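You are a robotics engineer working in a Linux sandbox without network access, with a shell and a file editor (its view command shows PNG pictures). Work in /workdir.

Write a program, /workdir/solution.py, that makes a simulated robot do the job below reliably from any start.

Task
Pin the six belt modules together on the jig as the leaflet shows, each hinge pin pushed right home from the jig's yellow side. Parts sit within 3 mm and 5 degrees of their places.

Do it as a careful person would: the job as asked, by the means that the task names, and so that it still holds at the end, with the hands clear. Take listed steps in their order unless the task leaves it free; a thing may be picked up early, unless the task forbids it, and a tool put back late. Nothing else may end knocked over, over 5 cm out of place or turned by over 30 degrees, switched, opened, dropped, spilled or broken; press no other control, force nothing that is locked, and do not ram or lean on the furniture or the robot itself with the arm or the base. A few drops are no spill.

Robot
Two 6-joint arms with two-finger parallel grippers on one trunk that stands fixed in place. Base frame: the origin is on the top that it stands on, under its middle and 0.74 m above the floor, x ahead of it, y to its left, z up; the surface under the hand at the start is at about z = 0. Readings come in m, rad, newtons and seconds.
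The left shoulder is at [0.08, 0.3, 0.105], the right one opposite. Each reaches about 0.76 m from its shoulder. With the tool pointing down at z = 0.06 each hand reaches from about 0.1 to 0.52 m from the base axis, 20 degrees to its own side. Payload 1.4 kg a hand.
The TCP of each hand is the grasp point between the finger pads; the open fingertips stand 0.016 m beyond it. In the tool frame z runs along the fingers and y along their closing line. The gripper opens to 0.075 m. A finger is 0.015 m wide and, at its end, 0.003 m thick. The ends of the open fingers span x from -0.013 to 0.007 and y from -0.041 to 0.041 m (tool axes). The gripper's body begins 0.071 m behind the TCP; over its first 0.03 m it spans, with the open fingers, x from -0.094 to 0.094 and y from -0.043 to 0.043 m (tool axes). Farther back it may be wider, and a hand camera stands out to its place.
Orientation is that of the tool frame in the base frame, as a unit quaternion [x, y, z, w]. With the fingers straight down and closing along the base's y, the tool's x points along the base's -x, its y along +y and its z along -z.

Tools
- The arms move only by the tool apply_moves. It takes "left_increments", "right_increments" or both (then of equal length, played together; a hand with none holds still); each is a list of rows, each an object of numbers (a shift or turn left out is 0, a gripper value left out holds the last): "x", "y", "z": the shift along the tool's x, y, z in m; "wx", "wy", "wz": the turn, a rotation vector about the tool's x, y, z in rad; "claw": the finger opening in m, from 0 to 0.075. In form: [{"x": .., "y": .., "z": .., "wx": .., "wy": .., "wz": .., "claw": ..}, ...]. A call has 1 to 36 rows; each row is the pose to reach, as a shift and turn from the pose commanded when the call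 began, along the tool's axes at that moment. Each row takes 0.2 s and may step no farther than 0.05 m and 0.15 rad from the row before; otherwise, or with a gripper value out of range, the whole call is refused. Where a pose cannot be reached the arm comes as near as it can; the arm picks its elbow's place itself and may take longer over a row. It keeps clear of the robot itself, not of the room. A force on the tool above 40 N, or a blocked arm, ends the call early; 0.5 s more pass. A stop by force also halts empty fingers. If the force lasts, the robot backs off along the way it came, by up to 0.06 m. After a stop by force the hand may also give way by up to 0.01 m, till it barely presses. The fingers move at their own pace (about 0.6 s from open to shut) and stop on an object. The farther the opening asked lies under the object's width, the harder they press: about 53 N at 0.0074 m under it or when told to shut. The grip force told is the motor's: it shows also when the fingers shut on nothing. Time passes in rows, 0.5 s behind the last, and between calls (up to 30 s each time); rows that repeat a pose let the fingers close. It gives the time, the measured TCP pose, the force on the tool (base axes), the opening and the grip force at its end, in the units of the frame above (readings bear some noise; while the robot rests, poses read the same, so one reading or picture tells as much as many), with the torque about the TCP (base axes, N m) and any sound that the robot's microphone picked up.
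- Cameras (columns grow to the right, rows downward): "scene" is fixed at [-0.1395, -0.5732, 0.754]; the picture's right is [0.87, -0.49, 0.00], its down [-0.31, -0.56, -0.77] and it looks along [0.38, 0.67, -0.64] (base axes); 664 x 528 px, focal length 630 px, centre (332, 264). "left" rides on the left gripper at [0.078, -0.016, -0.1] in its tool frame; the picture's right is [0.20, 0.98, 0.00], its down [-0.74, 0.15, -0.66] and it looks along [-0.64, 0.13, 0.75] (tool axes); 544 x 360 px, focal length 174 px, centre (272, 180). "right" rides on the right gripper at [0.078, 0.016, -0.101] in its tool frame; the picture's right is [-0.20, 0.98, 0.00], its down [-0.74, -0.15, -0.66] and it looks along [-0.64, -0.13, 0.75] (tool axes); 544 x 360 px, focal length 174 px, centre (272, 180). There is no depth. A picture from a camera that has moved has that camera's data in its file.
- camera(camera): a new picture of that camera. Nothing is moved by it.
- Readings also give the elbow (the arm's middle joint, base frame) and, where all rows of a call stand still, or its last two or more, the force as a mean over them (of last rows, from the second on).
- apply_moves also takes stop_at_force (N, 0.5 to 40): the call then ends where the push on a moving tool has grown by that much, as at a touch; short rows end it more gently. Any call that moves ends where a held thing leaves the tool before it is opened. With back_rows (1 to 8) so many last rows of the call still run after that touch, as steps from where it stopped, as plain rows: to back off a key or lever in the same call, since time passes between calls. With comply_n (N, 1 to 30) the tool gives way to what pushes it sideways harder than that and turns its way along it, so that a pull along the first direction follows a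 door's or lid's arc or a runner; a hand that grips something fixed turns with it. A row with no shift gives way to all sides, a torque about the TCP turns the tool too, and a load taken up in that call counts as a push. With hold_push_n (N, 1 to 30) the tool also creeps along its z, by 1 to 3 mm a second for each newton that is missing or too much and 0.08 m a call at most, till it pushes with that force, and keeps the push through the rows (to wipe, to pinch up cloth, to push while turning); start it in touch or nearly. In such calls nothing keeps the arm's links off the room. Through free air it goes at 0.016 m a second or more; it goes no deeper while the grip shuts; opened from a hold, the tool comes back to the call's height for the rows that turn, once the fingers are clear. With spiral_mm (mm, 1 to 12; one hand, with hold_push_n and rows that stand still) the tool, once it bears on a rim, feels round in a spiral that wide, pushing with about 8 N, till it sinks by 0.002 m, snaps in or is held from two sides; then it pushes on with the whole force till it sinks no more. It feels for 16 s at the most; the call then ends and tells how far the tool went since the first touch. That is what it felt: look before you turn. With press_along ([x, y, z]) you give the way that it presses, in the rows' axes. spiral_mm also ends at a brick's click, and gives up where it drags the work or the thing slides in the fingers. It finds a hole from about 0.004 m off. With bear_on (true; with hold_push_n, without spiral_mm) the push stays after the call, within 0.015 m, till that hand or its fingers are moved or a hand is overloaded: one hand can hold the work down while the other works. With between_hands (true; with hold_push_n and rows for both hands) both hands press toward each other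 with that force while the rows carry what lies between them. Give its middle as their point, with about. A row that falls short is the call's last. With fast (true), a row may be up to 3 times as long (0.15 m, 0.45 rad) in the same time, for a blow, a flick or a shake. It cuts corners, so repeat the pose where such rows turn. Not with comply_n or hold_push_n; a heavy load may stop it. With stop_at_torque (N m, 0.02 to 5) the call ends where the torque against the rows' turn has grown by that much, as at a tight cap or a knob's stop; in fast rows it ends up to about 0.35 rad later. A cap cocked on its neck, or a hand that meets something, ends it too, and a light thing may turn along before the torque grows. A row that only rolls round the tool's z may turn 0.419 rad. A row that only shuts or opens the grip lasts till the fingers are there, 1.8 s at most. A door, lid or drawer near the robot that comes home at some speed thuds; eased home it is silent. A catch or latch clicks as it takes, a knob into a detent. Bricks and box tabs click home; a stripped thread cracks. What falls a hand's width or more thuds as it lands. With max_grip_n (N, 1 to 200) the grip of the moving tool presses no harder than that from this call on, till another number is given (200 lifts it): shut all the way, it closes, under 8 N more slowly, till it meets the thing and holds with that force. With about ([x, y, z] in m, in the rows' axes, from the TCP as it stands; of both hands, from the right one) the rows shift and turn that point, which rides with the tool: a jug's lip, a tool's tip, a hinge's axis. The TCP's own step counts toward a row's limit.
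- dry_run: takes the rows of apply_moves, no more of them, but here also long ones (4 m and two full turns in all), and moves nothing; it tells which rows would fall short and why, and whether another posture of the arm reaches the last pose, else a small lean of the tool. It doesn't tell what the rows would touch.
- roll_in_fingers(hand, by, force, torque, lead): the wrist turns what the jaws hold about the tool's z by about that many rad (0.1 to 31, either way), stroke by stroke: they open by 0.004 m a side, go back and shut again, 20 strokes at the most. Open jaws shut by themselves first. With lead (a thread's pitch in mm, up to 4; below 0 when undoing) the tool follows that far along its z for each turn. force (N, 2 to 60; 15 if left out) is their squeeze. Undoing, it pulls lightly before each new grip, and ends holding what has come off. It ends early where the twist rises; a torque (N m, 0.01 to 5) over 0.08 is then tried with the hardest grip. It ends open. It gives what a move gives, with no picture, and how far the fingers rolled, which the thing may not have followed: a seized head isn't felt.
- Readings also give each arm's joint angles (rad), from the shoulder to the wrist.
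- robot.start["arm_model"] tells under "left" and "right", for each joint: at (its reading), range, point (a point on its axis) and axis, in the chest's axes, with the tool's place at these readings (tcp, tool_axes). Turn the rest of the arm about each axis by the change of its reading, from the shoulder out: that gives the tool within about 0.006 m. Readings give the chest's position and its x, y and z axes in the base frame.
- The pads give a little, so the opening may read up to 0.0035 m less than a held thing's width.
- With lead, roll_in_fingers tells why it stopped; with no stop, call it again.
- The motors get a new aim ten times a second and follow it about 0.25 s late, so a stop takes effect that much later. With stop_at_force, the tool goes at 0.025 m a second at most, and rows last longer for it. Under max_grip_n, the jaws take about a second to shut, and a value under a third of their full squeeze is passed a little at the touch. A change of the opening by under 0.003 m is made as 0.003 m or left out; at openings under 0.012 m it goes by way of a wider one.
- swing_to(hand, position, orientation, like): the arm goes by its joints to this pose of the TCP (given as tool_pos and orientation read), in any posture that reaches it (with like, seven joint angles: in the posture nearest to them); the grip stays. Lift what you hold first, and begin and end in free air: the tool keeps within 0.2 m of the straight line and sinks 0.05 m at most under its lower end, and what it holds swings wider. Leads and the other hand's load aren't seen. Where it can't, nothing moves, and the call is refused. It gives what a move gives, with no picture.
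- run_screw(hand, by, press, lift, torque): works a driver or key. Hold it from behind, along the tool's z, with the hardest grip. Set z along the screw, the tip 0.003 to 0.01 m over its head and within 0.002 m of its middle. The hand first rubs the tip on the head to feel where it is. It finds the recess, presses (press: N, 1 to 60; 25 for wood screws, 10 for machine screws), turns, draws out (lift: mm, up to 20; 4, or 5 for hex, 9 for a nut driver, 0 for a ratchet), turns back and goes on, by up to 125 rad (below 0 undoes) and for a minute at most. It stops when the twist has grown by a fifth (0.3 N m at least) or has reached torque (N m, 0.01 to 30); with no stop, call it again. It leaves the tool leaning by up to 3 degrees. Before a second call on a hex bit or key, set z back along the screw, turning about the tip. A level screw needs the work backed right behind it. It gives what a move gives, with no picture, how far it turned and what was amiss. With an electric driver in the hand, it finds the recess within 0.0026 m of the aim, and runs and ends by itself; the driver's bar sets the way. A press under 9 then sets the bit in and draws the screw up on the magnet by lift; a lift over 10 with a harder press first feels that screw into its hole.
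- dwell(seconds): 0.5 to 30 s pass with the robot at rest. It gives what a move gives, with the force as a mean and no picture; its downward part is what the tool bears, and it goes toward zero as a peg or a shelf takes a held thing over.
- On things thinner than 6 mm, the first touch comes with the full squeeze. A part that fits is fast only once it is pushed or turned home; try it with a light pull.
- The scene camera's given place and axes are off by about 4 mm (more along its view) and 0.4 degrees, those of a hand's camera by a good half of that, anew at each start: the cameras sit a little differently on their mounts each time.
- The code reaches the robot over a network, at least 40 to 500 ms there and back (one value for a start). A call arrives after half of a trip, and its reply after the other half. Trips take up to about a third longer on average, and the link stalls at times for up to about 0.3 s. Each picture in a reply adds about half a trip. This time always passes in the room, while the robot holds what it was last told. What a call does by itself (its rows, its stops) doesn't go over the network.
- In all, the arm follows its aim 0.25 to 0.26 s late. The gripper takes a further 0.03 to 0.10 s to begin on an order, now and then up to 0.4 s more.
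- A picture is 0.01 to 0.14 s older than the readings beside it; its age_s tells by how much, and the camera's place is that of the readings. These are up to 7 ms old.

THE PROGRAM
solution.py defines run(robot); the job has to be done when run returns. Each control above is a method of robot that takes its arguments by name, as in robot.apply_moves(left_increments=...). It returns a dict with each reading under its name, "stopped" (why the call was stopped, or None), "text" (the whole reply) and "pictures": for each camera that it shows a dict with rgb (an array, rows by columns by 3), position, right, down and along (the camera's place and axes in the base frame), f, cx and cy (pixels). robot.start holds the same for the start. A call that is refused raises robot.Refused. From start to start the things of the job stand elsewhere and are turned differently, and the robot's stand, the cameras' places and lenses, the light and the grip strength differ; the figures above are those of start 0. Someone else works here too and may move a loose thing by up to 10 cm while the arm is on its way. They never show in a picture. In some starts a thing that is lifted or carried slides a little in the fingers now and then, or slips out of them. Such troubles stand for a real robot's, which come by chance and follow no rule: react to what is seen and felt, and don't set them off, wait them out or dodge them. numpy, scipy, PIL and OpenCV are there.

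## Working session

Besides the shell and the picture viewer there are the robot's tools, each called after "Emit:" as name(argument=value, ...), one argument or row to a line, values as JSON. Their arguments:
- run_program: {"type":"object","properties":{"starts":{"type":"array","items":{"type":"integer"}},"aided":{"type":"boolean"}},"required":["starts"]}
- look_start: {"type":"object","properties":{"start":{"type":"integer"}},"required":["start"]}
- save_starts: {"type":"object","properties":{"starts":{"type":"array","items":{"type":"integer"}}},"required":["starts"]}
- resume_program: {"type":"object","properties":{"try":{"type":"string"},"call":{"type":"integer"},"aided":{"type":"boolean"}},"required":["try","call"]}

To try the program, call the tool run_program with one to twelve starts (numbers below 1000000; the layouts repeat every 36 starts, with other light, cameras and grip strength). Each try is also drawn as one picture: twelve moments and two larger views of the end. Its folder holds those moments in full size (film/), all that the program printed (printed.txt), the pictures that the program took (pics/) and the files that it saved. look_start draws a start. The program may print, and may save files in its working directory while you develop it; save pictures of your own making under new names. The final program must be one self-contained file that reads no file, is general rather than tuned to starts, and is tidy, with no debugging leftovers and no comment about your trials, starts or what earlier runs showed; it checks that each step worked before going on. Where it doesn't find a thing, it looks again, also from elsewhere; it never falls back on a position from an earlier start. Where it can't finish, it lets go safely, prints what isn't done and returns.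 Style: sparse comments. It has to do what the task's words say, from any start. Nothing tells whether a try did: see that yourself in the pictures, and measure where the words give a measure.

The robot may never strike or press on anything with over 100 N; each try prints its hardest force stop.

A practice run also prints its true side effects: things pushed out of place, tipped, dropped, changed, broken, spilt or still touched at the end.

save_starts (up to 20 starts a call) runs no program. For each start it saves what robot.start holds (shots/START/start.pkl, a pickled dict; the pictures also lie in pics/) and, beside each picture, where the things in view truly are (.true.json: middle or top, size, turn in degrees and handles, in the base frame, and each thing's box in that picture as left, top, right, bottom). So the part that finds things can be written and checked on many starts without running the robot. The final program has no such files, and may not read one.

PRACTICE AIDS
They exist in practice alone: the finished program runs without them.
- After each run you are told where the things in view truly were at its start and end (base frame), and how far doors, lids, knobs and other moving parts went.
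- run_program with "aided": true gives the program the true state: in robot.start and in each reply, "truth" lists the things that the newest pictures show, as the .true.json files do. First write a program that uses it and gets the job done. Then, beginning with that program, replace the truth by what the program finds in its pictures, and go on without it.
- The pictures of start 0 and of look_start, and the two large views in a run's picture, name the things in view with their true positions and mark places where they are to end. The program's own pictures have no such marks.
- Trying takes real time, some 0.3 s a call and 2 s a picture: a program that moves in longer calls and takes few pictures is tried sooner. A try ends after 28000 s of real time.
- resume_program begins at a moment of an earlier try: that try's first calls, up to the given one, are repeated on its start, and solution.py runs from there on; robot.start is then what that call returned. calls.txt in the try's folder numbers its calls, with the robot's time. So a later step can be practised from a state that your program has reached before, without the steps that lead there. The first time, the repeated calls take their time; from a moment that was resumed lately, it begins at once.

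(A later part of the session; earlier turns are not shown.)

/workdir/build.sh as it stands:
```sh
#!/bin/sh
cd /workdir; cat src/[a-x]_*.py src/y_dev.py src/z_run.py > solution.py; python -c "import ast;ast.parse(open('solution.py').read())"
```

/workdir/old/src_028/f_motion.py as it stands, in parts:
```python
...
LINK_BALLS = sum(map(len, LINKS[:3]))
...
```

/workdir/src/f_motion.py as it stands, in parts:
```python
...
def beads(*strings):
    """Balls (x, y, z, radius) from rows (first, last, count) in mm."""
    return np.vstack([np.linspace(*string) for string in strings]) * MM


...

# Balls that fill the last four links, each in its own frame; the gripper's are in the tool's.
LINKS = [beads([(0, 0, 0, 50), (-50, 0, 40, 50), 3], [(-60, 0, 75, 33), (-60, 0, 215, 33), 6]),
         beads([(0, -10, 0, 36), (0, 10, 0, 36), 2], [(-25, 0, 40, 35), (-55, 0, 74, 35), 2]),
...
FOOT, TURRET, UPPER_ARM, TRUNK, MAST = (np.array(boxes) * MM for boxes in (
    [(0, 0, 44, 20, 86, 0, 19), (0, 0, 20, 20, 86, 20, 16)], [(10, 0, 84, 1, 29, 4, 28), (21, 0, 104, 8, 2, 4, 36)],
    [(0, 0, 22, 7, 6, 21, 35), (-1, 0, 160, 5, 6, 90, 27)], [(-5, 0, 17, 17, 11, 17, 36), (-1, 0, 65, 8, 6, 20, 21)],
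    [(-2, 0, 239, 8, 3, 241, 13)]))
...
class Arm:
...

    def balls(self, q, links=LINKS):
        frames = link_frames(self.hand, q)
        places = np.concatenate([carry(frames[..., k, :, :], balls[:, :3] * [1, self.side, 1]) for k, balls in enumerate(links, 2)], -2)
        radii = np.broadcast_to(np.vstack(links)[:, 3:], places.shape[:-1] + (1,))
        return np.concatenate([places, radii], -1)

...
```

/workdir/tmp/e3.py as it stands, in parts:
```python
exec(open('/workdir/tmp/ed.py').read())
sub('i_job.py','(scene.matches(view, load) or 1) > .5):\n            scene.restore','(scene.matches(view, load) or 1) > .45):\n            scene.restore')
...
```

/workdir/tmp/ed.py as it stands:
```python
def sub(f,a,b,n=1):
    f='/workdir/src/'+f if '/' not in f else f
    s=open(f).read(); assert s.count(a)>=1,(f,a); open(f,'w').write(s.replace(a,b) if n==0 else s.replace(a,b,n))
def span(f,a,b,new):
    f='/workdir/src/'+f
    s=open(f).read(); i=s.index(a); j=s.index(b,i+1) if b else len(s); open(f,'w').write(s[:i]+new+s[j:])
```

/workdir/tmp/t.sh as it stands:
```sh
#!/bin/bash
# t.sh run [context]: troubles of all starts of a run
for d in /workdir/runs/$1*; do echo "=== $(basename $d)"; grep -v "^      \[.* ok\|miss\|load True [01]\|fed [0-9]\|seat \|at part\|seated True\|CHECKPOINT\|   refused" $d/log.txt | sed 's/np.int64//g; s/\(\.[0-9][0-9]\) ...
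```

Emit:
run_program(
  starts=[216,219,235,242,244],
  aided=true,
)

```text
start 216: the program crashed; ended at 11 s after 5 calls; force stops 0; side effects: none; picture: runs/030_start216/film.png
truly, at the start (base frame, m): belt module middle [0.175, 0.423, 0.008], turned -173.0 degrees; flight module middle [0.296, 0.485, 0.022], turned -102.0 degrees; belt module middle [0.293, 0.366, 0.008], turned -65.0 degrees; flight module middle [0.034, 0.626, 0.022], turned 70.0 degrees; belt module middle [0.327, 0.648, 0.008], turned 112.0 degrees; hinge pin middle [0.217, -0.003, 0.021], turned -90.0 degrees; hinge pin middle [0.217, -0.048, 0.021], turned -90.0 degrees; hinge pin middle [0.217, -0.089, 0.021], turned -90.0 degrees; hinge pin middle [0.217, -0.134, 0.021], turned -90.0 degrees; hinge pin middle [0.217, -0.175, 0.021], turned -90.0 degrees; leaflet middle [0.462, 0.191, 0.133], turned -84.0 degrees
truly, at the end (base frame, m): flight module middle [0.296, 0.485, 0.022], turned -102.0 degrees; belt module middle [0.293, 0.366, 0.008], turned -65.0 degrees; belt module middle [0.129, 0.554, 0.008], turned 1.0 degrees; flight module middle [0.034, 0.626, 0.022], turned 70.0 degrees; belt module middle [0.327, 0.648, 0.008], turned 112.0 degrees; hinge pin middle [0.217, -0.003, 0.021], turned -90.0 degrees; hinge pin middle [0.217, -0.048, 0.021], turned -90.0 degrees; hinge pin middle [0.217, -0.089, 0.021], turned -90.0 degrees; hinge pin middle [0.217, -0.134, 0.021], turned -90.0 degrees; hinge pin middle [0.217, -0.175, 0.021], turned -90.0 degrees; leaflet middle [0.462, 0.191, 0.133], turned -84.0 degrees
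Traceback (most recent call last):
  File "solution.py", line 2016, in run
    job.work()
    ~~~~~~~~^^
  File "solution.py", line 1903, in work
    self.start()
    ~~~~~~~~~~^^
  File "solution.py", line 1898, in start
    self.search()
    ~~~~~~~~~~~^^
  File "solution.py", line 1887, in search
    views = scene.look_around(headings, reach)
  File "solution.py", line 1281, in look_around
    views.append(self.view(arm))
                 ~~~~~~~~~^^^^^
  File "solution.py", line 1976, in _v
    st = state_of(sc); v = _view(sc, arm)
                           ~~~~~^^^^^^^^^
  File "solution.py", line 1029, in view
    return View(self, arm.camera if arm else self.camera, picture, table_colour(samples))
  File "solution.py", line 422, in __init__
    self.open = self.unhidden()
                ~~~~~~~~~~~~~^^
  File "solution.py", line 466, in unhidden
    balls = [TRUNK] + [arm.balls(arm.q)[:LINK_BALLS if arm is self.camera.parent else None] for arm in self.world.arms]
                                         ^^^^^^^^^^
NameError: name 'LINK_BALLS' is not defined

start 219: the program crashed; ended at 13 s after 5 calls; force stops 0; side effects: none; picture: runs/030_start219/film.png
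truly, at the start (base frame, m): belt module middle [0.115, -0.134, 0.008], turned -116.0 degrees; flight module middle [0.253, 0.104, 0.022], turned -89.0 degrees; belt module middle [0.304, -0.12, 0.008], turned -137.0 degrees; belt module middle [0.273, -0.01, 0.008], turned -171.0 degrees; flight module middle [0.135, 0.163, 0.022], turned 179.0 degrees; belt module middle [0.368, 0.107, 0.008], turned 17.0 degrees; hinge pin middle [0.217, -0.403, 0.021], turned -90.0 degrees; hinge pin middle [0.217, -0.448, 0.021], turned -90.0 degrees; hinge pin middle [0.217, -0.489, 0.021], turned -90.0 degrees; hinge pin middle [0.217, -0.534, 0.021], turned -90.0 degrees; hinge pin middle [0.217, -0.575, 0.021], turned -90.0 degrees; leaflet middle [0.503, -0.192, 0.133], turned -86.0 degrees
truly, at the end (base frame, m): belt module middle [0.115, -0.134, 0.008], turned -116.0 degrees; flight module middle [0.253, 0.104, 0.022], turned -89.0 degrees; belt module middle [0.304, -0.12, 0.008], turned -137.0 degrees; belt module middle [0.273, -0.01, 0.008], turned -171.0 degrees; flight module middle [0.135, 0.163, 0.022], turned 179.0 degrees; belt module middle [0.368, 0.107, 0.008], turned 17.0 degrees; hinge pin middle [0.217, -0.403, 0.021], turned -90.0 degrees; hinge pin middle [0.217, -0.448, 0.021], turned -90.0 degrees; hinge pin middle [0.217, -0.489, 0.021], turned -90.0 degrees; hinge pin middle [0.217, -0.534, 0.021], turned -90.0 degrees; hinge pin middle [0.217, -0.575, 0.021], turned -90.0 degrees; leaflet middle [0.503, -0.192, 0.133], turned -86.0 degrees
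Traceback (most recent call last):
  File "solution.py", line 2016, in run
    job.work()
    ~~~~~~~~^^
  File "solution.py", line 1903, in work
    self.start()
    ~~~~~~~~~~^^
  File "solution.py", line 1898, in start
    self.search()
    ~~~~~~~~~~~^^
  File "solution.py", line 1887, in search
    views = scene.look_around(headings, reach)
  File "solution.py", line 1281, in look_around
    views.append(self.view(arm))
                 ~~~~~~~~~^^^^^
  File "solution.py", line 1976, in _v
    st = state_of(sc); v = _view(sc, arm)
                           ~~~~~^^^^^^^^^
  File "solution.py", line 1029, in view
    return View(self, arm.camera if arm else self.camera, picture, table_colour(samples))
  File "solution.py", line 422, in __init__
    self.open = self.unhidden()
                ~~~~~~~~~~~~~^^
  File "solution.py", line 466, in unhidden
    balls = [TRUNK] + [arm.balls(arm.q)[:LINK_BALLS if arm is self.camera.parent else None] for arm in self.world.arms]
                                         ^^^^^^^^^^
NameError: name 'LINK_BALLS' is not defined

start 235: the program crashed; ended at 13 s after 5 calls; force stops 0; side effects: none; picture: runs/030_start235/film.png
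truly, at the start (base frame, m): belt module middle [0.216, -0.009, 0.008], turned 138.0 degrees; flight module middle [0.109, -0.021, 0.022], turned 142.0 degrees; belt module middle [0.331, -0.056, 0.008], turned -5.0 degrees; belt module middle [0.048, 0.111, 0.008], turned 170.0 degrees; flight module middle [0.317, 0.085, 0.022], turned 26.0 degrees; belt module middle [0.31, 0.239, 0.008], turned -18.0 degrees; hinge pin middle [0.217, -0.453, 0.021], turned -90.0 degrees; hinge pin middle [0.217, -0.498, 0.021], turned -90.0 degrees; hinge pin middle [0.217, -0.539, 0.021], turned -90.0 degrees; hinge pin middle [0.217, -0.584, 0.021], turned -90.0 degrees; hinge pin middle [0.217, -0.625, 0.021], turned -90.0 degrees; leaflet middle [0.501, -0.299, 0.133], turned -95.0 degrees
truly, at the end (base frame, m): belt module middle [0.216, -0.009, 0.008], turned 138.0 degrees; flight module middle [0.109, -0.021, 0.022], turned 142.0 degrees; belt module middle [0.331, -0.056, 0.008], turned -5.0 degrees; belt module middle [0.048, 0.111, 0.008], turned 170.0 degrees; flight module middle [0.317, 0.085, 0.022], turned 26.0 degrees; belt module middle [0.31, 0.239, 0.008], turned -18.0 degrees; hinge pin middle [0.217, -0.453, 0.021], turned -90.0 degrees; hinge pin middle [0.217, -0.498, 0.021], turned -90.0 degrees; hinge pin middle [0.217, -0.539, 0.021], turned -90.0 degrees; hinge pin middle [0.217, -0.584, 0.021], turned -90.0 degrees; hinge pin middle [0.217, -0.625, 0.021], turned -90.0 degrees; leaflet middle [0.501, -0.299, 0.133], turned -95.0 degrees
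Traceback (most recent call last):
  File "solution.py", line 2016, in run
    job.work()
    ~~~~~~~~^^
  File "solution.py", line 1903, in work
    self.start()
    ~~~~~~~~~~^^
  File "solution.py", line 1898, in start
    self.search()
    ~~~~~~~~~~~^^
  File "solution.py", line 1887, in search
    views = scene.look_around(headings, reach)
  File "solution.py", line 1281, in look_around
    views.append(self.view(arm))
                 ~~~~~~~~~^^^^^
  File "solution.py", line 1976, in _v
    st = state_of(sc); v = _view(sc, arm)
                           ~~~~~^^^^^^^^^
  File "solution.py", line 1029, in view
    return View(self, arm.camera if arm else self.camera, picture, table_colour(samples))
  File "solution.py", line 422, in __init__
    self.open = self.unhidden()
                ~~~~~~~~~~~~~^^
  File "solution.py", line 466, in unhidden
    balls = [TRUNK] + [arm.balls(arm.q)[:LINK_BALLS if arm is self.camera.parent else None] for arm in self.world.arms]
                                         ^^^^^^^^^^
NameError: name 'LINK_BALLS' is not defined

start 242: the program crashed; ended at 12 s after 5 calls; force stops 0; side effects: none; picture: runs/030_start242/film.png
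truly, at the start (base frame, m): belt module middle [0.108, -0.003, 0.008], turned -45.0 degrees; flight module middle [0.264, 0.09, 0.022], turned 176.0 degrees; belt module middle [0.1, 0.124, 0.008], turned -100.0 degrees; flight module middle [0.216, 0.293, 0.022], turned -78.0 degrees; belt module middle [0.39, 0.17, 0.008], turned -66.0 degrees; hinge pin middle [0.217, -0.403, 0.021], turned -90.0 degrees; hinge pin middle [0.217, -0.448, 0.021], turned -90.0 degrees; hinge pin middle [0.217, -0.489, 0.021], turned -90.0 degrees; hinge pin middle [0.217, -0.534, 0.021], turned -90.0 degrees; hinge pin middle [0.217, -0.575, 0.021], turned -90.0 degrees; leaflet middle [0.49, -0.246, 0.133], turned -80.0 degrees
truly, at the end (base frame, m): belt module middle [0.108, -0.003, 0.008], turned -45.0 degrees; flight module middle [0.264, 0.09, 0.022], turned 176.0 degrees; belt module middle [0.294, -0.066, 0.008], turned -69.0 degrees; belt module middle [0.1, 0.124, 0.008], turned -100.0 degrees; flight module middle [0.216, 0.293, 0.022], turned -78.0 degrees; belt module middle [0.39, 0.17, 0.008], turned -66.0 degrees; hinge pin middle [0.217, -0.403, 0.021], turned -90.0 degrees; hinge pin middle [0.217, -0.448, 0.021], turned -90.0 degrees; hinge pin middle [0.217, -0.489, 0.021], turned -90.0 degrees; hinge pin middle [0.217, -0.534, 0.021], turned -90.0 degrees; hinge pin middle [0.217, -0.575, 0.021], turned -90.0 degrees; leaflet middle [0.49, -0.246, 0.133], turned -80.0 degrees
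Traceback (most recent call last):
  File "solution.py", line 2016, in run
    job.work()
    ~~~~~~~~^^
  File "solution.py", line 1903, in work
    self.start()
    ~~~~~~~~~~^^
  File "solution.py", line 1898, in start
    self.search()
    ~~~~~~~~~~~^^
  File "solution.py", line 1887, in search
    views = scene.look_around(headings, reach)
  File "solution.py", line 1281, in look_around
    views.append(self.view(arm))
                 ~~~~~~~~~^^^^^
  File "solution.py", line 1976, in _v
    st = state_of(sc); v = _view(sc, arm)
                           ~~~~~^^^^^^^^^
  File "solution.py", line 1029, in view
    return View(self, arm.camera if arm else self.camera, picture, table_colour(samples))
  File "solution.py", line 422, in __init__
    self.open = self.unhidden()
                ~~~~~~~~~~~~~^^
  File "solution.py", line 466, in unhidden
    balls = [TRUNK] + [arm.balls(arm.q)[:LINK_BALLS if arm is self.camera.parent else None] for arm in self.world.arms]
                                         ^^^^^^^^^^
NameError: name 'LINK_BALLS' is not defined

start 244: the program crashed; ended at 15 s after 5 calls; force stops 0; side effects: none; picture: runs/030_start244/film.png
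truly, at the start (base frame, m): belt module middle [0.061, -0.151, 0.008], turned 49.0 degrees; flight module middle [0.27, 0.047, 0.022], turned -6.0 degrees; belt module middle [0.274, -0.035, 0.008], turned 73.0 degrees; belt module middle [0.099, -0.027, 0.008], turned 48.0 degrees; flight module middle [0.183, 0.163, 0.022], turned 99.0 degrees; belt module middle [0.402, 0.192, 0.008], turned -171.0 degrees; hinge pin middle [0.217, -0.403, 0.021], turned -90.0 degrees; hinge pin middle [0.217, -0.448, 0.021], turned -90.0 degrees; hinge pin middle [0.217, -0.489, 0.021], turned -90.0 degrees; hinge pin middle [0.217, -0.534, 0.021], turned -90.0 degrees; hinge pin middle [0.217, -0.575, 0.021], turned -90.0 degrees; leaflet middle [0.414, -0.31, 0.133], turned -101.0 degrees
truly, at the end (base frame, m): belt module middle [0.061, -0.151, 0.008], turned 49.0 degrees; flight module middle [0.27, 0.047, 0.022], turned -6.0 degrees; belt module middle [0.274, -0.035, 0.008], turned 73.0 degrees; belt module middle [0.099, -0.027, 0.008], turned 48.0 degrees; flight module middle [0.183, 0.163, 0.022], turned 99.0 degrees; belt module middle [0.402, 0.192, 0.008], turned -171.0 degrees; hinge pin middle [0.217, -0.403, 0.021], turned -90.0 degrees; hinge pin middle [0.217, -0.448, 0.021], turned -90.0 degrees; hinge pin middle [0.217, -0.489, 0.021], turned -90.0 degrees; hinge pin middle [0.217, -0.534, 0.021], turned -90.0 degrees; hinge pin middle [0.217, -0.575, 0.021], turned -90.0 degrees; leaflet middle [0.414, -0.31, 0.133], turned -101.0 degrees
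Traceback (most recent call last):
  File "solution.py", line 2016, in run
    job.work()
    ~~~~~~~~^^
  File "solution.py", line 1903, in work
    self.start()
    ~~~~~~~~~~^^
  File "solution.py", line 1898, in start
    self.search()
    ~~~~~~~~~~~^^
  File "solution.py", line 1887, in search
    views = scene.look_around(headings, reach)
  File "solution.py", line 1281, in look_around
    views.append(self.view(arm))
                 ~~~~~~~~~^^^^^
  File "solution.py", line 1976, in _v
    st = state_of(sc); v = _view(sc, arm)
                           ~~~~~^^^^^^^^^
  File "solution.py", line 1029, in view
    return View(self, arm.camera if arm else self.camera, picture, table_colour(samples))
  File "solution.py", line 422, in __init__
    self.open = self.unhidden()
                ~~~~~~~~~~~~~^^
  File "solution.py", line 466, in unhidden
    balls = [TRUNK] + [arm.balls(arm.q)[:LINK_BALLS if arm is self.camera.parent else None] for arm in self.world.arms]
                                         ^^^^^^^^^^
NameError: name 'LINK_BALLS' is not defined
```

```bash
cd /workdir && cat src/e_view.py; python -m pyflakes --version; python -m pylint --version
```

```text
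# ---------------------------------------------------------------- pictures

def ramp(value, zero, one):
    return np.clip((value - zero) / (one - zero), 0, 1)


def table_colour(images):
    pixels = np.vstack([image.reshape(-1, 3)[::7] for image in images]) + 4.0
    red, blue = np.log(pixels[:, 1] / pixels[:, 0]), np.log(pixels[:, 1] / pixels[:, 2])
    green = (pixels[:, 1] > 45) & (red > .05) & (blue > 0) & (red + blue > .25) & (red + blue < 1.2)
    return np.median(pixels[green], 0) - 4 if green.sum() > 500 else np.array([102., 123., 105.])


def colour_maps(rgb, table):
    """How well each pixel suits each colour, judged against the table's green."""
    logs = np.log((cv2.GaussianBlur(rgb.astype(np.float32), (0, 0), .6) + 8) / np.float32(table + 8))
    a, b, light = logs[..., 0] - logs[..., 1], logs[..., 2] - logs[..., 1], logs.mean(-1)
    blue, orange = ramp(b - a, .2, .45), ramp(a, .42, .6) * ramp(b, .15, 0)
    yellow = ramp(b, -.12, -.35) * (1 - orange) * ramp(a, .1, .2)
    plain = np.clip(1 - blue - orange - yellow, 0, 1)
    green = plain * ramp(a + b, .21, .11) * ramp(light, -1.2, -.7) * ramp(light, .65, .45)
    grey = plain - green
    white = grey * (.6 + .4 * ramp(light, -.9, .1)) * ramp(light, -1.5, -1.)
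    return np.stack([green, white, blue, yellow, orange, grey * ramp(light, .1, -.4), grey + .4 * green, np.full_like(a, .5)])


class View:
    """A picture with the camera that took it and how the arms stood."""

    def __init__(self, world, camera, picture, table):
        self.world, self.camera, self.rgb = world, camera, picture["rgb"]
        self.focal, self.centre = picture["f"], np.array([picture["cx"], picture["cy"]]) - .5
        self.size = np.array(self.rgb.shape[1::-1])
        self.postures = [(arm.read, arm.width) for arm in world.arms]
        self.maps = colour_maps(self.rgb, table)
        root = np.sqrt(self.rgb.astype(np.float32) / 255)
        light = root @ np.float32([.3, .59, .11])
        self.tones = np.dstack([light, root[..., 0] - light, root[..., 2] - light])
        self.blurred = {}
        self.open = self.unhidden()

    def recall(self):
        for arm, posture in zip(self.world.arms, self.postures):
            arm.assume(*posture)

    def pixels(self, seen):
        return seen[..., :2] / np.maximum(seen[..., 2:], .005) * self.focal + self.centre

    def project(self, points):
        return self.pixels(carry(inv(self.camera.pose), points))

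    def rays(self, uv):
        return unit(np.c_[(uv - self.centre) / self.focal, np.ones(len(uv))]) @ self.camera.pose[:3, :3].T

    def ground(self, uv, height):
        """Where a pixel's ray meets a level plane."""
        ray, origin = self.rays(np.array([uv]))[0], self.camera.place
        return origin + ray * (height - origin[2]) / min(ray[2], -.02)

    def inside(self, uv, border=0):
        return ((uv >= border) & (uv <= self.size - 1 - border)).all(-1)

    def at(self, image, uv, *layer):
        u, v = np.moveaxis(np.clip(uv + .5, 0, self.size - 1).astype(np.int32), -1, 0)
        return image[(*layer, v, u)]

    def soft(self, blur):
        if blur not in self.blurred:
            self.blurred[blur] = np.stack([cv2.GaussianBlur(m, (0, 0), blur) for m in self.maps]) if blur else self.maps
        return self.blurred[blur]

    def outline(self, body):
        mask = np.zeros(self.rgb.shape[:2], np.uint8)
        T = inv(self.camera.pose) @ body.pose
        for solid in body.shape.solids:
            seen = carry(T, solid.corners)
            if seen[:, 2].max() > .01:
                cv2.fillConvexPoly(mask, cv2.convexHull(self.pixels(seen).round().astype(np.int32)), 1)
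        return mask

    def unhidden(self):
        """Where no arm but the camera's own gripper may stand in the way."""
        mask = np.ones(self.rgb.shape[:2], np.uint8)
        balls = [TRUNK] + [arm.balls(arm.q)[:LINK_BALLS if arm is self.camera.parent else None] for arm in self.world.arms]
        for *place, radius in np.vstack(balls):
            seen = carry(inv(self.camera.pose), place)
            if seen[2] > 1.2 * radius:
                rim = cv2.convexHull(self.pixels(seen + radius * BALL).round().astype(np.int32))
                cv2.fillConvexPoly(mask, rim, 0)
        return mask > 0

    def beyond_gripper(self, group=()):
        """The open part of the picture, less the own gripper and its load unless these are looked at."""
        arm, mask = self.camera.parent, self.open
        if arm is not None and not any(body.parent is arm for body in group):
            for body in self.world.bodies:
                if body.parent is arm:
                    mask = mask & (cv2.dilate(self.outline(body), np.ones((3, 3))) == 0)
        return mask

    def blobs(self, colour, height, least):
        """Patches of a colour as (place, area, share of table around), reckoned on a level plane."""
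        free = self.beyond_gripper()
        strong = self.maps[colour] > (.88 if colour == WHITE else .5)
        mask = cv2.morphologyEx((strong & free).astype(np.uint8), cv2.MORPH_CLOSE, np.ones((3, 3)))
        _, _, stats, middles = cv2.connectedComponentsWithStats(mask)
        found = []
        for pixels, uv in zip(stats[1:, 4], middles[1:]):
            if pixels >= 4:
                place, right, down = (self.ground(uv + step, height) for step in ([0, 0], [1, 0], [0, 1]))
                area = pixels * norm(np.cross(right - place, down - place))
                if area > least and -.1 < place[0] < .75 and abs(place[1]) < .9:
                    ring = self.project(place * [1, 1, 0] + .05 * RING)
                    ring = ring[self.inside(ring) & self.at(free, ring)]
                    found.append((place, area, self.at(self.maps[TABLE], ring).sum() / max(len(ring), 1)))
        return found


RING = np.array([(np.cos(a), np.sin(a), 0) for a in np.arange(24) * np.pi / 12])
BALL = unit(np.array([p for p in itertools.product((-1, 0, 1), repeat=3) if any(p)], float))


class Fit:
    """Brings the belief about a group of bodies into line with one picture."""

    def __init__(self, view, group):
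        self.view, self.group, self.world = view, group, view.world
        self.others = [body for body in self.world.bodies if body not in group]
        self.open = view.beyond_gripper(group)
        self.step = np.zeros(len(self.world.cov))
        self.rng = np.random.default_rng(0)

    def move(self, step):
        self.world.shift(step)
        self.step += step

    def patches(self, count):
        """Points on the group and just around it, with the colours that they should show."""
        view, origin = self.view, self.view.camera.place
        shape = np.max([view.outline(body) for body in self.group], 0)
        rim = int(np.clip(np.sqrt(shape.sum()) / 7, 2, 12))
        v, u = np.nonzero(cv2.dilate(shape, cv2.getStructuringElement(cv2.MORPH_ELLIPSE, (2 * rim + 1,) * 2)))
        rays = view.rays(np.c_[u, v][self.rng.permutation(len(u))[:count]])
        depth, colour, owner = cast(self.group, origin, rays)
        own = owner >= 0
        if own.sum() < 8:
            return None
        nearest = (rays @ rays[own].T).argmax(1)
        depth = np.where(own, depth, np.minimum(depth, depth[own][nearest]))
        behind, backdrop, _ = cast(self.others, origin, rays)
        keep = (behind > depth - MM) & (own | (backdrop != OTHER))
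        colour = np.where(own, colour, backdrop)[keep]
        kinds = colour + 8 * own[keep]
        weight = np.bincount(kinds)[kinds] ** -.5
        return (origin + rays * depth[:, None])[keep], colour, weight / max(weight.sum(), 1e-9), own[keep]

    def agreement(self, uv, colour, weight, blur):
        seen = weight * (self.view.inside(uv) & self.view.at(self.open, uv))
        return (dot(seen, self.view.at(self.view.soft(blur), uv, colour)) + .35 * (1 - seen.sum(-1))), seen.sum(-1)

    def search(self, tries):
        """Cross-entropy search on the colours, within the present doubt."""
        view = self.view
        H = self.group[0].sway() - view.camera.sway()
        values, vectors = np.linalg.eigh(H @ self.world.cov @ H.T)
        vectors, roots = vectors[:, values > 1e-12], np.sqrt(values[values > 1e-12])
        to_state = self.world.cov @ H.T @ vectors / roots
        where, scatter = np.zeros(len(roots)), 1.3 * np.eye(len(roots))
        for _ in range(3):
            found = self.patches(600)
            if found is None or not len(found[0]):
                return
            points, colour, weight, _ = found
            T, twists = inv(view.camera.pose), (vectors * roots).T
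            flow = np.float32((twists[:, None, :3] + np.cross(twists[:, None, 3:], points)) @ T[:3, :3].T)
            seen, best = np.float32(carry(T, points)), np.zeros(len(roots))
            for _ in range(4):
                steps = best + self.rng.normal(size=(tries, len(roots))) @ scatter.T
                steps[0] = best
                uv = view.pixels(seen + np.tensordot(np.float32(steps), flow, 1))
                reach = np.median(norm(uv - uv[0]))
                if reach < .8:
                    break
                score = self.agreement(uv, colour, weight, int(2 ** np.clip(np.log2(reach / 4) // 1, -1, 3)))[0]
                elite = steps[np.argsort(.002 * dot(steps + where, steps + where) - score)[:tries // 14]]
                best = elite[:len(elite) // 2].mean(0)
                scatter = np.linalg.cholesky(.8 * np.atleast_2d(np.cov(elite.T)) + .2 * scatter @ scatter.T)
                tries = min(tries, 250)
            self.move(to_state @ best)
            where += best
            if reach < .8:
                return

    def edges(self):
        """Per body, the edge samples in sight and the colours on their two sides."""
        view, origin, found = self.view, self.view.camera.place, []
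        for body in self.group:
            shape, T = body.shape, body.pose
            sight = shape.points - carry(inv(T), origin)
            a, b = dot(shape.faces_a, sight) < 0, dot(shape.faces_b, sight) < 0
            ahead = (carry(T, shape.points) - origin) @ view.camera.pose[:3, 2] > .02
            index = np.flatnonzero(ahead & ((a != b) | (a & b & (dot(shape.faces_a, shape.faces_b) < .85))))
            uv = self.lay(body, index)[1]
            index = index[view.inside(uv, 4) & view.at(self.open, uv)]
            points, uv, normal, length = self.lay(body, index)
            rays = view.rays(np.vstack([uv, uv - 1.3 * normal, uv + 1.3 * normal]))
            depth, colour, owner = (x.reshape(3, -1) for x in cast(self.group + self.others, origin, rays))
            distance = norm(points - origin)
            crowded = ((owner[1:] >= len(self.group)) & (depth[1:] < distance - 3 * MM)).any(0)
            keep = (depth[0] > distance - .8 * MM) & ~crowded
            found.append((body, index[keep], colour[1:, keep], np.minimum(length[keep], 3)))
        return found

    def lay(self, body, index):
        shape, T = body.shape, body.pose
        points = carry(T, shape.points[index])
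        uv = self.view.project(points)
        along = (self.view.project(points + 1e-4 * shape.tangents[index] @ T[:3, :3].T) - uv) / 1e-4
        return points, uv, unit(along)[:, ::-1] * [1, -1], norm(along) * shape.lengths[index]

    def trace(self, uv, normal, colours, reach):
        """The likeliest edge on each normal, and the trust in it."""
        view, offsets = self.view, np.arange(-reach - 1, reach + 1.01, .5)
        line, profile = uv[:, None] + offsets[:, None] * normal[:, None], 0
        for side in (-.8, 0, .8):
            spots = np.float32(line + side * normal[:, None, ::-1] * [-1, 1])
            profile += cv2.remap(view.tones, spots[..., 0], spots[..., 1], cv2.INTER_LINEAR, borderMode=cv2.BORDER_REPLICATE) / 3
        slope, offsets = norm(profile[:, 3:] - profile[:, :-3]), offsets[1:-2] + .25
        before, here, after = slope[:, :-2], slope[:, 1:-1], slope[:, 2:]
        offsets = offsets[1:-1] + .25 * np.clip((before - after) / np.minimum(before - 2 * here + after, -1e-6), -1, 1)
        suits = 1
        for colour, side in zip(colours, (-1.6, 1.6)):
            spots = uv[:, None] + (offsets + side)[..., None] * normal[:, None]
            suits = suits * (.2 + .8 * view.at(view.maps, spots, colour[:, None]))
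        trust = ((here >= before) & (here > after)) * ramp(here, .02, .08) * np.sqrt(suits)
        pick = np.arange(len(uv)), (trust * np.exp(-.5 * (offsets / (.6 * reach)) ** 2)).argmax(1)
        return uv + offsets[pick][:, None] * normal, trust[pick]

    def refine(self, reaches):
        """Iterated Kalman update on the edges; gives the share of them that were found."""
        view, cov = self.view, self.world.cov
        for k, reach in enumerate(reaches):
            if k in (0, len(reaches) - 2):
                edges = [edge for edge in self.edges() if len(edge[1])]
            marks = []
            for body, index, colours, length in edges:
                _, uv, normal, _ = self.lay(body, index)
                target, trust = self.trace(uv, normal, colours, reach)
                border = np.where(colours[0] != colours[1], 1, .5 if reach < 3 else .1)
                marks.append((body, index, target, normal, trust, length * border))
            for _ in range(2):
                A, b, self.found = np.zeros_like(cov), np.zeros(len(cov)), {}
                T, own = view.camera.pose, view.camera.sway()
                for body, index, target, normal, trust, length in marks:
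                    points = carry(body.pose, body.shape.points[index])
                    seen = carry(inv(T), points)
                    miss = dot(target - view.pixels(seen), normal)
                    pull = np.c_[normal, -dot(normal, seen[:, :2]) / seen[:, 2]] * view.focal / seen[:, 2:] @ T[:3, :3].T
                    J, H = np.c_[pull, np.cross(points, pull)], body.sway() - own
                    weight = length * trust / (1 + (miss / (.33 * reach)) ** 2) / EDGE_NOISE ** 2
                    A += H.T @ (J.T * weight @ J) @ H
                    b += H.T @ (J.T @ (weight * miss))
                    self.found[body] = np.array([dot(length, np.minimum(2 * trust, 1) * (abs(miss) < .8)), length.sum()])
                gain = np.linalg.solve(np.eye(len(cov)) + cov @ A, cov)
                self.move(gain @ (b + A @ self.step) - self.step)
        self.world.cov = (gain + gain.T) / 2
        hits, self.length = sum(self.found.values(), np.zeros(2))
        return hits / max(self.length, 30)

    def run(self, tries=250):
        """Fits, and gives a score from 0 to 1."""
        if tries:
            self.search(tries)
        self.edge_score = self.refine((4, 3, 2, 1.5))
        found, self.colour_score, self.seen = self.patches(1200), 0.0, 0.0
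        if found is not None and len(found[0]):
            points, colour, weight, own = found
            uv = self.view.project(points)
            scores = []
            for part in (own, ~own):
                seen = weight * part * self.view.at(self.open, uv)
                scores.append((dot(seen, self.view.at(self.view.maps, uv, colour)) + 1e-4) / (seen.sum() + 2e-4))
            self.colour_score = min(scores[0], np.mean(scores))
        return np.sqrt(self.edge_score * self.colour_score)
EDGE_NOISE = 2.0    # px, for one px of edge; generous, since neighbours err alike
python3.13: No module named pyflakes
python3.13: No module named pylint
```

```bash
cd /workdir && cat > tmp/e4.py <<'E'
exec(open('/workdir/tmp/ed.py').read())
sub('f_motion.py','''# Balls that fill the last four links, each in its own frame; the gripper's are in the tool's.
LINKS = [beads(''','''# Balls that fill the trunk and the links, each in its own frame; the gripper's are in the tool's.
TORSO = beads([(0, 0, 10, 58), (0, 0, 20, 58), 2], [(0, 0, 60, 40), (-8, 0, 90, 40), 2], [(-14, 0, 110, 28), (-155, 0, 560, 28), 14])
POST = [beads([(0, 0, 20, 39), (0, 0, 62, 39), 3], [(20, -14, 105, 38), (20, 14, 105, 38), 2]),
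        beads([(0, 0, 40, 34), (0, 0, 240, 34), 8])]
LINKS = [beads(''')
sub('f_motion.py','def balls(self, q, links=LINKS):','def balls(self, q, links=LINKS, first=2):')
sub('f_motion.py','enumerate(links, 2)','enumerate(links, first)')
sub('e_view.py','[TRUNK] + [arm.balls(arm.q)[:LINK_BALLS if arm is self.camera.parent else None] for arm','[TORSO] + [arm.balls(arm.q, POST + LINKS[:1 if arm is self.camera.parent else None], 0) for arm')
E
python tmp/e4.py; cat > tmp/chk.py <<'E'
import dis,builtins,sys,types,re
src=open('/workdir/solution.py').read(); code=compile(src,'solution.py','exec'); G={}; exec(code,G)
used=set(); attrs=set(); stored=set()
def walk(c):
    for i in dis.get_instructions(c):
        if i.opname in('LOAD_GLOBAL','LOAD_NAME'):
            used.add(i.argval)
            if i.opname=='LOAD_GLOBAL' and i.argval not in G and not hasattr(builtins,i.argval): print('UNDEFINED',i.argval,c.co_name)
        if i.opname in('LOAD_ATTR','LOAD_METHOD'): attrs.add(i.argval)
    for k in c.co_consts:
        if isinstance(k,types.CodeType): walk(k)
walk(code)
un=[k for k in G if k not in used and not k.startswith('_') and k!='run']
un+=[k for v in G.values() if isinstance(v,type) and v.__module__=='builtins' for k in vars(v) if not k.startswith('_') and k not in attrs]
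if un: print('unused',un)
E
echo 'python tmp/chk.py' >> build.sh; ./build.sh
```

```text
(no output)
```

Emit:
run_program(
  starts=[216,219,235,242,244],
  aided=true,
)

```text
start 216: the program ran to its end; ended at 1550 s after 792 calls; force stops 0; side effects: none; picture: runs/031_start216/film.png
truly, at the start (base frame, m): belt module middle [0.175, 0.423, 0.008], turned -173.0 degrees; flight module middle [0.296, 0.485, 0.022], turned -102.0 degrees; belt module middle [0.293, 0.366, 0.008], turned -65.0 degrees; flight module middle [0.034, 0.626, 0.022], turned 70.0 degrees; belt module middle [0.327, 0.648, 0.008], turned 112.0 degrees; hinge pin middle [0.217, -0.003, 0.021], turned -90.0 degrees; hinge pin middle [0.217, -0.048, 0.021], turned -90.0 degrees; hinge pin middle [0.217, -0.089, 0.021], turned -90.0 degrees; hinge pin middle [0.217, -0.134, 0.021], turned -90.0 degrees; hinge pin middle [0.217, -0.175, 0.021], turned -90.0 degrees; leaflet middle [0.462, 0.191, 0.133], turned -84.0 degrees
truly, at the end (base frame, m): belt module middle [0.205, 0.105, 0.044], turned 91.0 degrees; flight module middle [0.205, 0.257, 0.058], turned 90.0 degrees; belt module middle [0.205, 0.219, 0.044], turned 90.0 degrees; belt module middle [0.205, 0.295, 0.044], turned 89.0 degrees; flight module middle [0.205, 0.143, 0.058], turned -88.0 degrees; belt module middle [0.205, 0.181, 0.044], turned -89.0 degrees; hinge pin middle [0.198, 0.2, 0.044], turned -90.0 degrees; hinge pin middle [0.2, 0.124, 0.044], turned -88.0 degrees; hinge pin middle [0.199, 0.162, 0.044], turned -89.0 degrees; hinge pin middle [0.199, 0.238, 0.044], turned -90.0 degrees; hinge pin middle [0.456, -0.088, 0.005], turned -87.0 degrees
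Not done: pin 1 is not home
troubles 5 calls 793

start 219: the program ran to its end; ended at 1274 s after 526 calls; force stops 0; side effects: none; picture: runs/031_start219/film.png
truly, at the start (base frame, m): belt module middle [0.115, -0.134, 0.008], turned -116.0 degrees; flight module middle [0.253, 0.104, 0.022], turned -89.0 degrees; belt module middle [0.304, -0.12, 0.008], turned -137.0 degrees; belt module middle [0.273, -0.01, 0.008], turned -171.0 degrees; flight module middle [0.135, 0.163, 0.022], turned 179.0 degrees; belt module middle [0.368, 0.107, 0.008], turned 17.0 degrees; hinge pin middle [0.217, -0.403, 0.021], turned -90.0 degrees; hinge pin middle [0.217, -0.448, 0.021], turned -90.0 degrees; hinge pin middle [0.217, -0.489, 0.021], turned -90.0 degrees; hinge pin middle [0.217, -0.534, 0.021], turned -90.0 degrees; hinge pin middle [0.217, -0.575, 0.021], turned -90.0 degrees; leaflet middle [0.503, -0.192, 0.133], turned -86.0 degrees
truly, at the end (base frame, m): belt module middle [0.205, -0.295, 0.044], turned -90.0 degrees; flight module middle [0.205, -0.143, 0.058], turned -90.0 degrees; belt module middle [0.205, -0.105, 0.044], turned -88.0 degrees; belt module middle [0.205, -0.181, 0.044], turned -90.0 degrees; flight module middle [0.205, -0.257, 0.058], turned -90.0 degrees; belt module middle [0.205, -0.219, 0.044], turned 90.0 degrees; hinge pin middle [0.2, -0.124, 0.044], turned -89.0 degrees; hinge pin middle [0.2, -0.162, 0.044], turned -90.0 degrees; hinge pin middle [0.2, -0.2, 0.044], turned -90.0 degrees; hinge pin middle [0.2, -0.238, 0.044], turned -90.0 degrees; hinge pin middle [0.297, -0.082, 0.005], turned -45.0 degrees
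Not done: pin 5 is not home
troubles 5 calls 527

start 235: the program ran to its end; ended at 3550 s after 1356 calls; force stops 0; side effects: none; picture: runs/031_start235/film.png
truly, at the start (base frame, m): belt module middle [0.216, -0.009, 0.008], turned 138.0 degrees; flight module middle [0.109, -0.021, 0.022], turned 142.0 degrees; belt module middle [0.331, -0.056, 0.008], turned -5.0 degrees; belt module middle [0.048, 0.111, 0.008], turned 170.0 degrees; flight module middle [0.317, 0.085, 0.022], turned 26.0 degrees; belt module middle [0.31, 0.239, 0.008], turned -18.0 degrees; hinge pin middle [0.217, -0.453, 0.021], turned -90.0 degrees; hinge pin middle [0.217, -0.498, 0.021], turned -90.0 degrees; hinge pin middle [0.217, -0.539, 0.021], turned -90.0 degrees; hinge pin middle [0.217, -0.584, 0.021], turned -90.0 degrees; hinge pin middle [0.217, -0.625, 0.021], turned -90.0 degrees; leaflet middle [0.501, -0.299, 0.133], turned -95.0 degrees
truly, at the end (base frame, m): belt module middle [0.205, -0.155, 0.045], turned 88.0 degrees; flight module middle [0.145, -0.307, 0.033], turned 73.0 degrees; belt module middle [0.179, -0.236, 0.043], turned 82.0 degrees; belt module middle [0.172, -0.274, 0.032], turned 72.0 degrees; flight module middle [0.172, -0.2, 0.063], turned 79.0 degrees; belt module middle [0.149, -0.355, 0.028], turned 101.0 degrees; hinge pin middle [0.217, -0.453, 0.021], turned -90.0 degrees; hinge pin middle [0.217, -0.498, 0.021], turned -90.0 degrees; hinge pin middle [0.175, -0.209, 0.032], turned -110.0 degrees; hinge pin middle [0.291, 0.244, 0.005], turned -70.0 degrees; hinge pin middle [0.342, -0.188, 0.005], turned 2.0 degrees
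Not done: module 2 is not on the jig; module 3 is not on the jig; pin 4 is not home; pin 5 is not home; pin 3 is not home; pin 2 is not home; pin 1 is not home
troubles 57 calls 1357

start 242: the program ran to its end; ended at 1371 s after 500 calls; force stops 0; side effects: none; picture: runs/031_start242/film.png
truly, at the start (base frame, m): belt module middle [0.108, -0.003, 0.008], turned -45.0 degrees; flight module middle [0.264, 0.09, 0.022], turned 176.0 degrees; belt module middle [0.1, 0.124, 0.008], turned -100.0 degrees; flight module middle [0.216, 0.293, 0.022], turned -78.0 degrees; belt module middle [0.39, 0.17, 0.008], turned -66.0 degrees; hinge pin middle [0.217, -0.403, 0.021], turned -90.0 degrees; hinge pin middle [0.217, -0.448, 0.021], turned -90.0 degrees; hinge pin middle [0.217, -0.489, 0.021], turned -90.0 degrees; hinge pin middle [0.217, -0.534, 0.021], turned -90.0 degrees; hinge pin middle [0.217, -0.575, 0.021], turned -90.0 degrees; leaflet middle [0.49, -0.246, 0.133], turned -80.0 degrees
truly, at the end (base frame, m): belt module middle [0.205, -0.295, 0.044], turned -90.0 degrees; flight module middle [0.205, -0.143, 0.058], turned -89.0 degrees; belt module middle [0.205, -0.105, 0.044], turned -88.0 degrees; belt module middle [0.205, -0.219, 0.044], turned -89.0 degrees; flight module middle [0.205, -0.257, 0.058], turned -89.0 degrees; belt module middle [0.205, -0.181, 0.044], turned -90.0 degrees; hinge pin middle [0.217, -0.403, 0.021], turned -90.0 degrees; hinge pin middle [0.217, -0.448, 0.021], turned -90.0 degrees; hinge pin middle [0.2, -0.162, 0.044], turned -89.0 degrees; hinge pin middle [0.2, -0.238, 0.044], turned -89.0 degrees; hinge pin middle [0.2, -0.124, 0.044], turned -88.0 degrees
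Not done: pin 5 is not home; pin 3 is not home
troubles 15 calls 501

start 244: the program ran to its end; ended at 1169 s after 482 calls; force stops 0; side effects: none; picture: runs/031_start244/film.png
truly, at the start (base frame, m): belt module middle [0.061, -0.151, 0.008], turned 49.0 degrees; flight module middle [0.27, 0.047, 0.022], turned -6.0 degrees; belt module middle [0.274, -0.035, 0.008], turned 73.0 degrees; belt module middle [0.099, -0.027, 0.008], turned 48.0 degrees; flight module middle [0.183, 0.163, 0.022], turned 99.0 degrees; belt module middle [0.402, 0.192, 0.008], turned -171.0 degrees; hinge pin middle [0.217, -0.403, 0.021], turned -90.0 degrees; hinge pin middle [0.217, -0.448, 0.021], turned -90.0 degrees; hinge pin middle [0.217, -0.489, 0.021], turned -90.0 degrees; hinge pin middle [0.217, -0.534, 0.021], turned -90.0 degrees; hinge pin middle [0.217, -0.575, 0.021], turned -90.0 degrees; leaflet middle [0.414, -0.31, 0.133], turned -101.0 degrees
truly, at the end (base frame, m): belt module middle [0.205, -0.295, 0.044], turned -90.0 degrees; flight module middle [0.205, -0.143, 0.058], turned 91.0 degrees; belt module middle [0.205, -0.105, 0.044], turned 92.0 degrees; belt module middle [0.205, -0.219, 0.044], turned 90.0 degrees; flight module middle [0.205, -0.257, 0.058], turned 90.0 degrees; belt module middle [0.205, -0.181, 0.044], turned 91.0 degrees; hinge pin middle [0.217, -0.403, 0.021], turned -90.0 degrees; hinge pin middle [0.2, -0.2, 0.044], turned -90.0 degrees; hinge pin middle [0.2, -0.124, 0.044], turned -88.0 degrees; hinge pin middle [0.2, -0.238, 0.044], turned -90.0 degrees; hinge pin middle [0.2, -0.162, 0.044], turned -89.0 degrees
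Not done: pin 5 is not home
troubles 6 calls 483
```

```bash
cd /workdir; for s in 216 219 244 242; do tmp/t.sh 031_start$s 4; done | cut -c1-190
```

```text
=== 031_start216
   fed to 44.88
   fed to 43.49
   fed to 43.72
   fed to 50.91
TROUBLE pin 1 is not home a pin does not find its hole
--
   fed to 45.00
   fed to 43.62
   fed to 43.65
   fed to 44.97
TROUBLE pin 1 is not home a pin does not find its hole
--
   fed to 43.93
   fed to 44.88
   fed to 44.45
   fed to 46.50
TROUBLE pin 1 is not home a pin does not find its hole
--
   fed to 44.05
   fed to 42.63
   fed to 54.18
   fed to 44.68
TROUBLE pin 1 is not home a pin does not find its hole
--
   fed to 43.89
   fed to 45.53
   fed to 44.44
   fed to 53.98
TROUBLE pin 1 is not home a pin does not find its hole
=== 031_start219
      [203] rack FAIL e0.66 c0.57 n148 [-0.1 -0.5  0.9 -0.9 -0.3  0.1]
      [205] 4 FAIL e0.02 c0.00 n36 
   load False 0.0
   swung False [0. 0. 0. 0. 0. 0.]
TROUBLE pin 5 is not home a part is not in the fingers as it was
--
   width 0.00
      [223] 4 FAIL e0.09 c0.00 n29 
   load False 0.0
   swung False [0. 0. 0. 0. 0. 0.]
TROUBLE pin 5 is not home a part is not in the fingers as it was
--
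      [241] rack FAIL e0.62 c0.48 n155 [-0.2 -0.7  1.5 -1.5 -0.4  0.1]
      [243] 4 FAIL e0.05 c0.00 n37 
   load False 0.0
   swung False [0. 0. 0. 0. 0. 0.]
TROUBLE pin 5 is not home a part is not in the fingers as it was
--
   width 0.00
      [263] 4 FAIL e0.00 c0.00 n29 
   load False 0.0
   swung False [0. 0. 0. 0. 0. 0.]
TROUBLE pin 5 is not home a part is not in the fingers as it was
--
   width 0.00
      [283] 4 FAIL e0.05 c0.00 n27 
   load False 0.0
   swung False [0. 0. 0. 0. 0. 0.]
TROUBLE pin 5 is not home a part is not in the fingers as it was
=== 031_start244
PLAN 1 [276.8 -35.7   8. ] right 0.0 turn 1 grip 25 variant 0 rest None []
      [20] 1 FAIL e0.00 c0.00 n385 [0. 0. 0. 0. 0. 0.]
TROUBLE module 1 is not on the jig something is not where it was
--
   width 0.00
      [186] 4 FAIL e0.04 c0.00 n42 
   load False 0.0
   swung False [0. 0. 0. 0. 0. 0.]
TROUBLE pin 5 is not home a part is not in the fingers as it was
--
   width 0.00
      [208] 4 FAIL e0.18 c0.04 n33 
   load False 0.0
   swung False [0. 0. 0. 0. 0. 0.]
TROUBLE pin 5 is not home a part is not in the fingers as it was
--
   width 0.00
      [230] 4 FAIL e0.05 c0.00 n58 
   load False 0.0
   swung False [0. 0. 0. 0. 0. 0.]
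TROUBLE pin 5 is not home a part is not in the fingers as it was
--
   width 0.00
      [252] 4 FAIL e0.24 c0.04 n32 
   load False 0.0
   swung False [0. 0. 0. 0. 0. 0.]
TROUBLE pin 5 is not home a part is not in the fingers as it was
--
   width 0.00
      [278] 4 FAIL e0.10 c0.43 n6 
   load False 0.0
   swung False [0. 0. 0. 0. 0. 0.]
TROUBLE pin 5 is not home a part is not in the fingers as it was
=== 031_start242
      [191] rack FAIL e0.69 c0.55 n74 [-0.3  0.   0.5 -1.  -0.6 -0.4]
      [193] 4 FAIL e0.22 c0.12 n42 
   load False 0.0
   swung False [0. 0. 0. 0. 0. 0.]
TROUBLE pin 5 is not home a part is not in the fingers as it was
--
   width 0.00
      [215] 4 FAIL e0.04 c0.02 n50 
   load False 0.0
   swung False [0. 0. 0. 0. 0. 0.]
TROUBLE pin 5 is not home a part is not in the fingers as it was
PLAN 4 [ 152.8 -272.1   80.6] left 10.67 turn 0 grip 0 variant 0 rest [200.   40.8   0. ] [(0, 0, 72), (0, 34, 72)]
PLAN 4 [199.9  40.7   4.5] left 9.99 turn 3 grip 63 variant 33 rest None []
   width 0.00
   load True 2.27
TROUBLE pin 5 is not home a part is not in the fingers as it was
--
   width 0.00
      [253] 4 FAIL e0.05 c0.14 n18 
   load False 0.0
   swung False [0. 0. 0. 0. 0. 0.]
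TROUBLE pin 5 is not home a part is not in the fingers as it was
--
   width 0.00
      [273] 4 FAIL e0.25 c0.07 n37 
   load False 0.0
   swung False [0. 0. 0. 0. 0. 0.]
TROUBLE pin 5 is not home a part is not in the fingers as it was
--
   pin out -1.33 0.97 [ 0.  -0.1  0.1]
PLAN 4 [ 233.9 -488.4   20.8] right 3.98 turn 3 grip 2 variant 5 rest None []
   width 0.01
   !! 340 apply_moves None {'right ': "row 2 (row 2: the arm would meet the robot's body; short by 0.00 m and 0.0 rad)"}
TROUBLE pin 3 is not home the right arm was stopped: out of reach
PLAN 4 [-306.  -576.3  298.3] right 4.12 turn 0 grip 0 variant 5 rest None []
   !! 346 apply_moves None {'right ': "row 2 (row 2: the arm would meet the robot's body; short by 0.00 m and 0.0 rad)"}
TROUBLE pin 3 is not home the right arm was stopped: out of reach
PLAN 4 [-303.2 -575.9  299.1] right 4.4 turn 0 grip 0 variant 5 rest None []
   !! 352 apply_moves None {'right ': "row 2 (row 2: the arm would meet the robot's body; short by 0.00 m and 0.01 rad)"}
TROUBLE pin 3 is not home the right arm was stopped: out of reach
PLAN 4 [-305.5 -574.4  297.2] right 4.47 turn 0 grip 0 variant 5 rest None []
   !! 358 apply_moves None {'right ': "row 2 (row 2: the arm would meet the robot's body; short by 0.00 m and 0.0 rad)"}
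TROUBLE pin 3 is not home the right arm was stopped: out of reach
PLAN 4 [-304.1 -575.1  300.9] right 5.51 turn 0 grip 0 variant 5 rest None []
   !! 364 apply_moves None {'right ': "row 2 (row 2: the arm would meet the robot's body; short by 0.00 m and 0.01 rad)"}
TROUBLE pin 3 is not home the right arm was stopped: out of reach
PLAN 4 [-303.7 -576.2  299. ] right 4.31 turn 0 grip 0 variant 5 rest None []
   !! 370 apply_moves None {'right ': "row 2 (row 2: the arm would meet the robot's body; short by 0.00 m and 0.01 rad)"}
TROUBLE pin 3 is not home the right arm was stopped: out of reach
PLAN 4 [-306.  -574.9  295.5] right 6.24 turn 0 grip 0 variant 5 rest None []
   !! 376 apply_moves None {'right ': "row 2 (row 2: the arm would meet the robot's body; short by 0.00 m and 0.0 rad)"}
TROUBLE pin 3 is not home the right arm was stopped: out of reach
PLAN 4 [-305.  -574.   301.3] right 4.64 turn 0 grip 0 variant 5 rest None []
   !! 382 apply_moves None {'right ': "row 2 (row 2: the arm would meet the robot's body; short by 0.00 m and 0.0 rad)"}
TROUBLE pin 3 is not home the right arm was stopped: out of reach
PLAN 4 [-304.2 -576.5  300.5] right 5.86 turn 0 grip 0 variant 5 rest None []
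   !! 388 apply_moves None {'right ': "row 2 (row 2: the arm would meet the robot's body; short by 0.00 m and 0.01 rad)"}
TROUBLE pin 3 is not home the right arm was stopped: out of reach
PLAN 4 [-305.1 -574.9  298.8] right 4.62 turn 0 grip 0 variant 5 rest None []
   !! 394 apply_moves None {'right ': "row 2 (row 2: the arm would meet the robot's body; short by 0.00 m and 0.0 rad)"}
TROUBLE pin 3 is not home the right arm was stopped: out of reach
```

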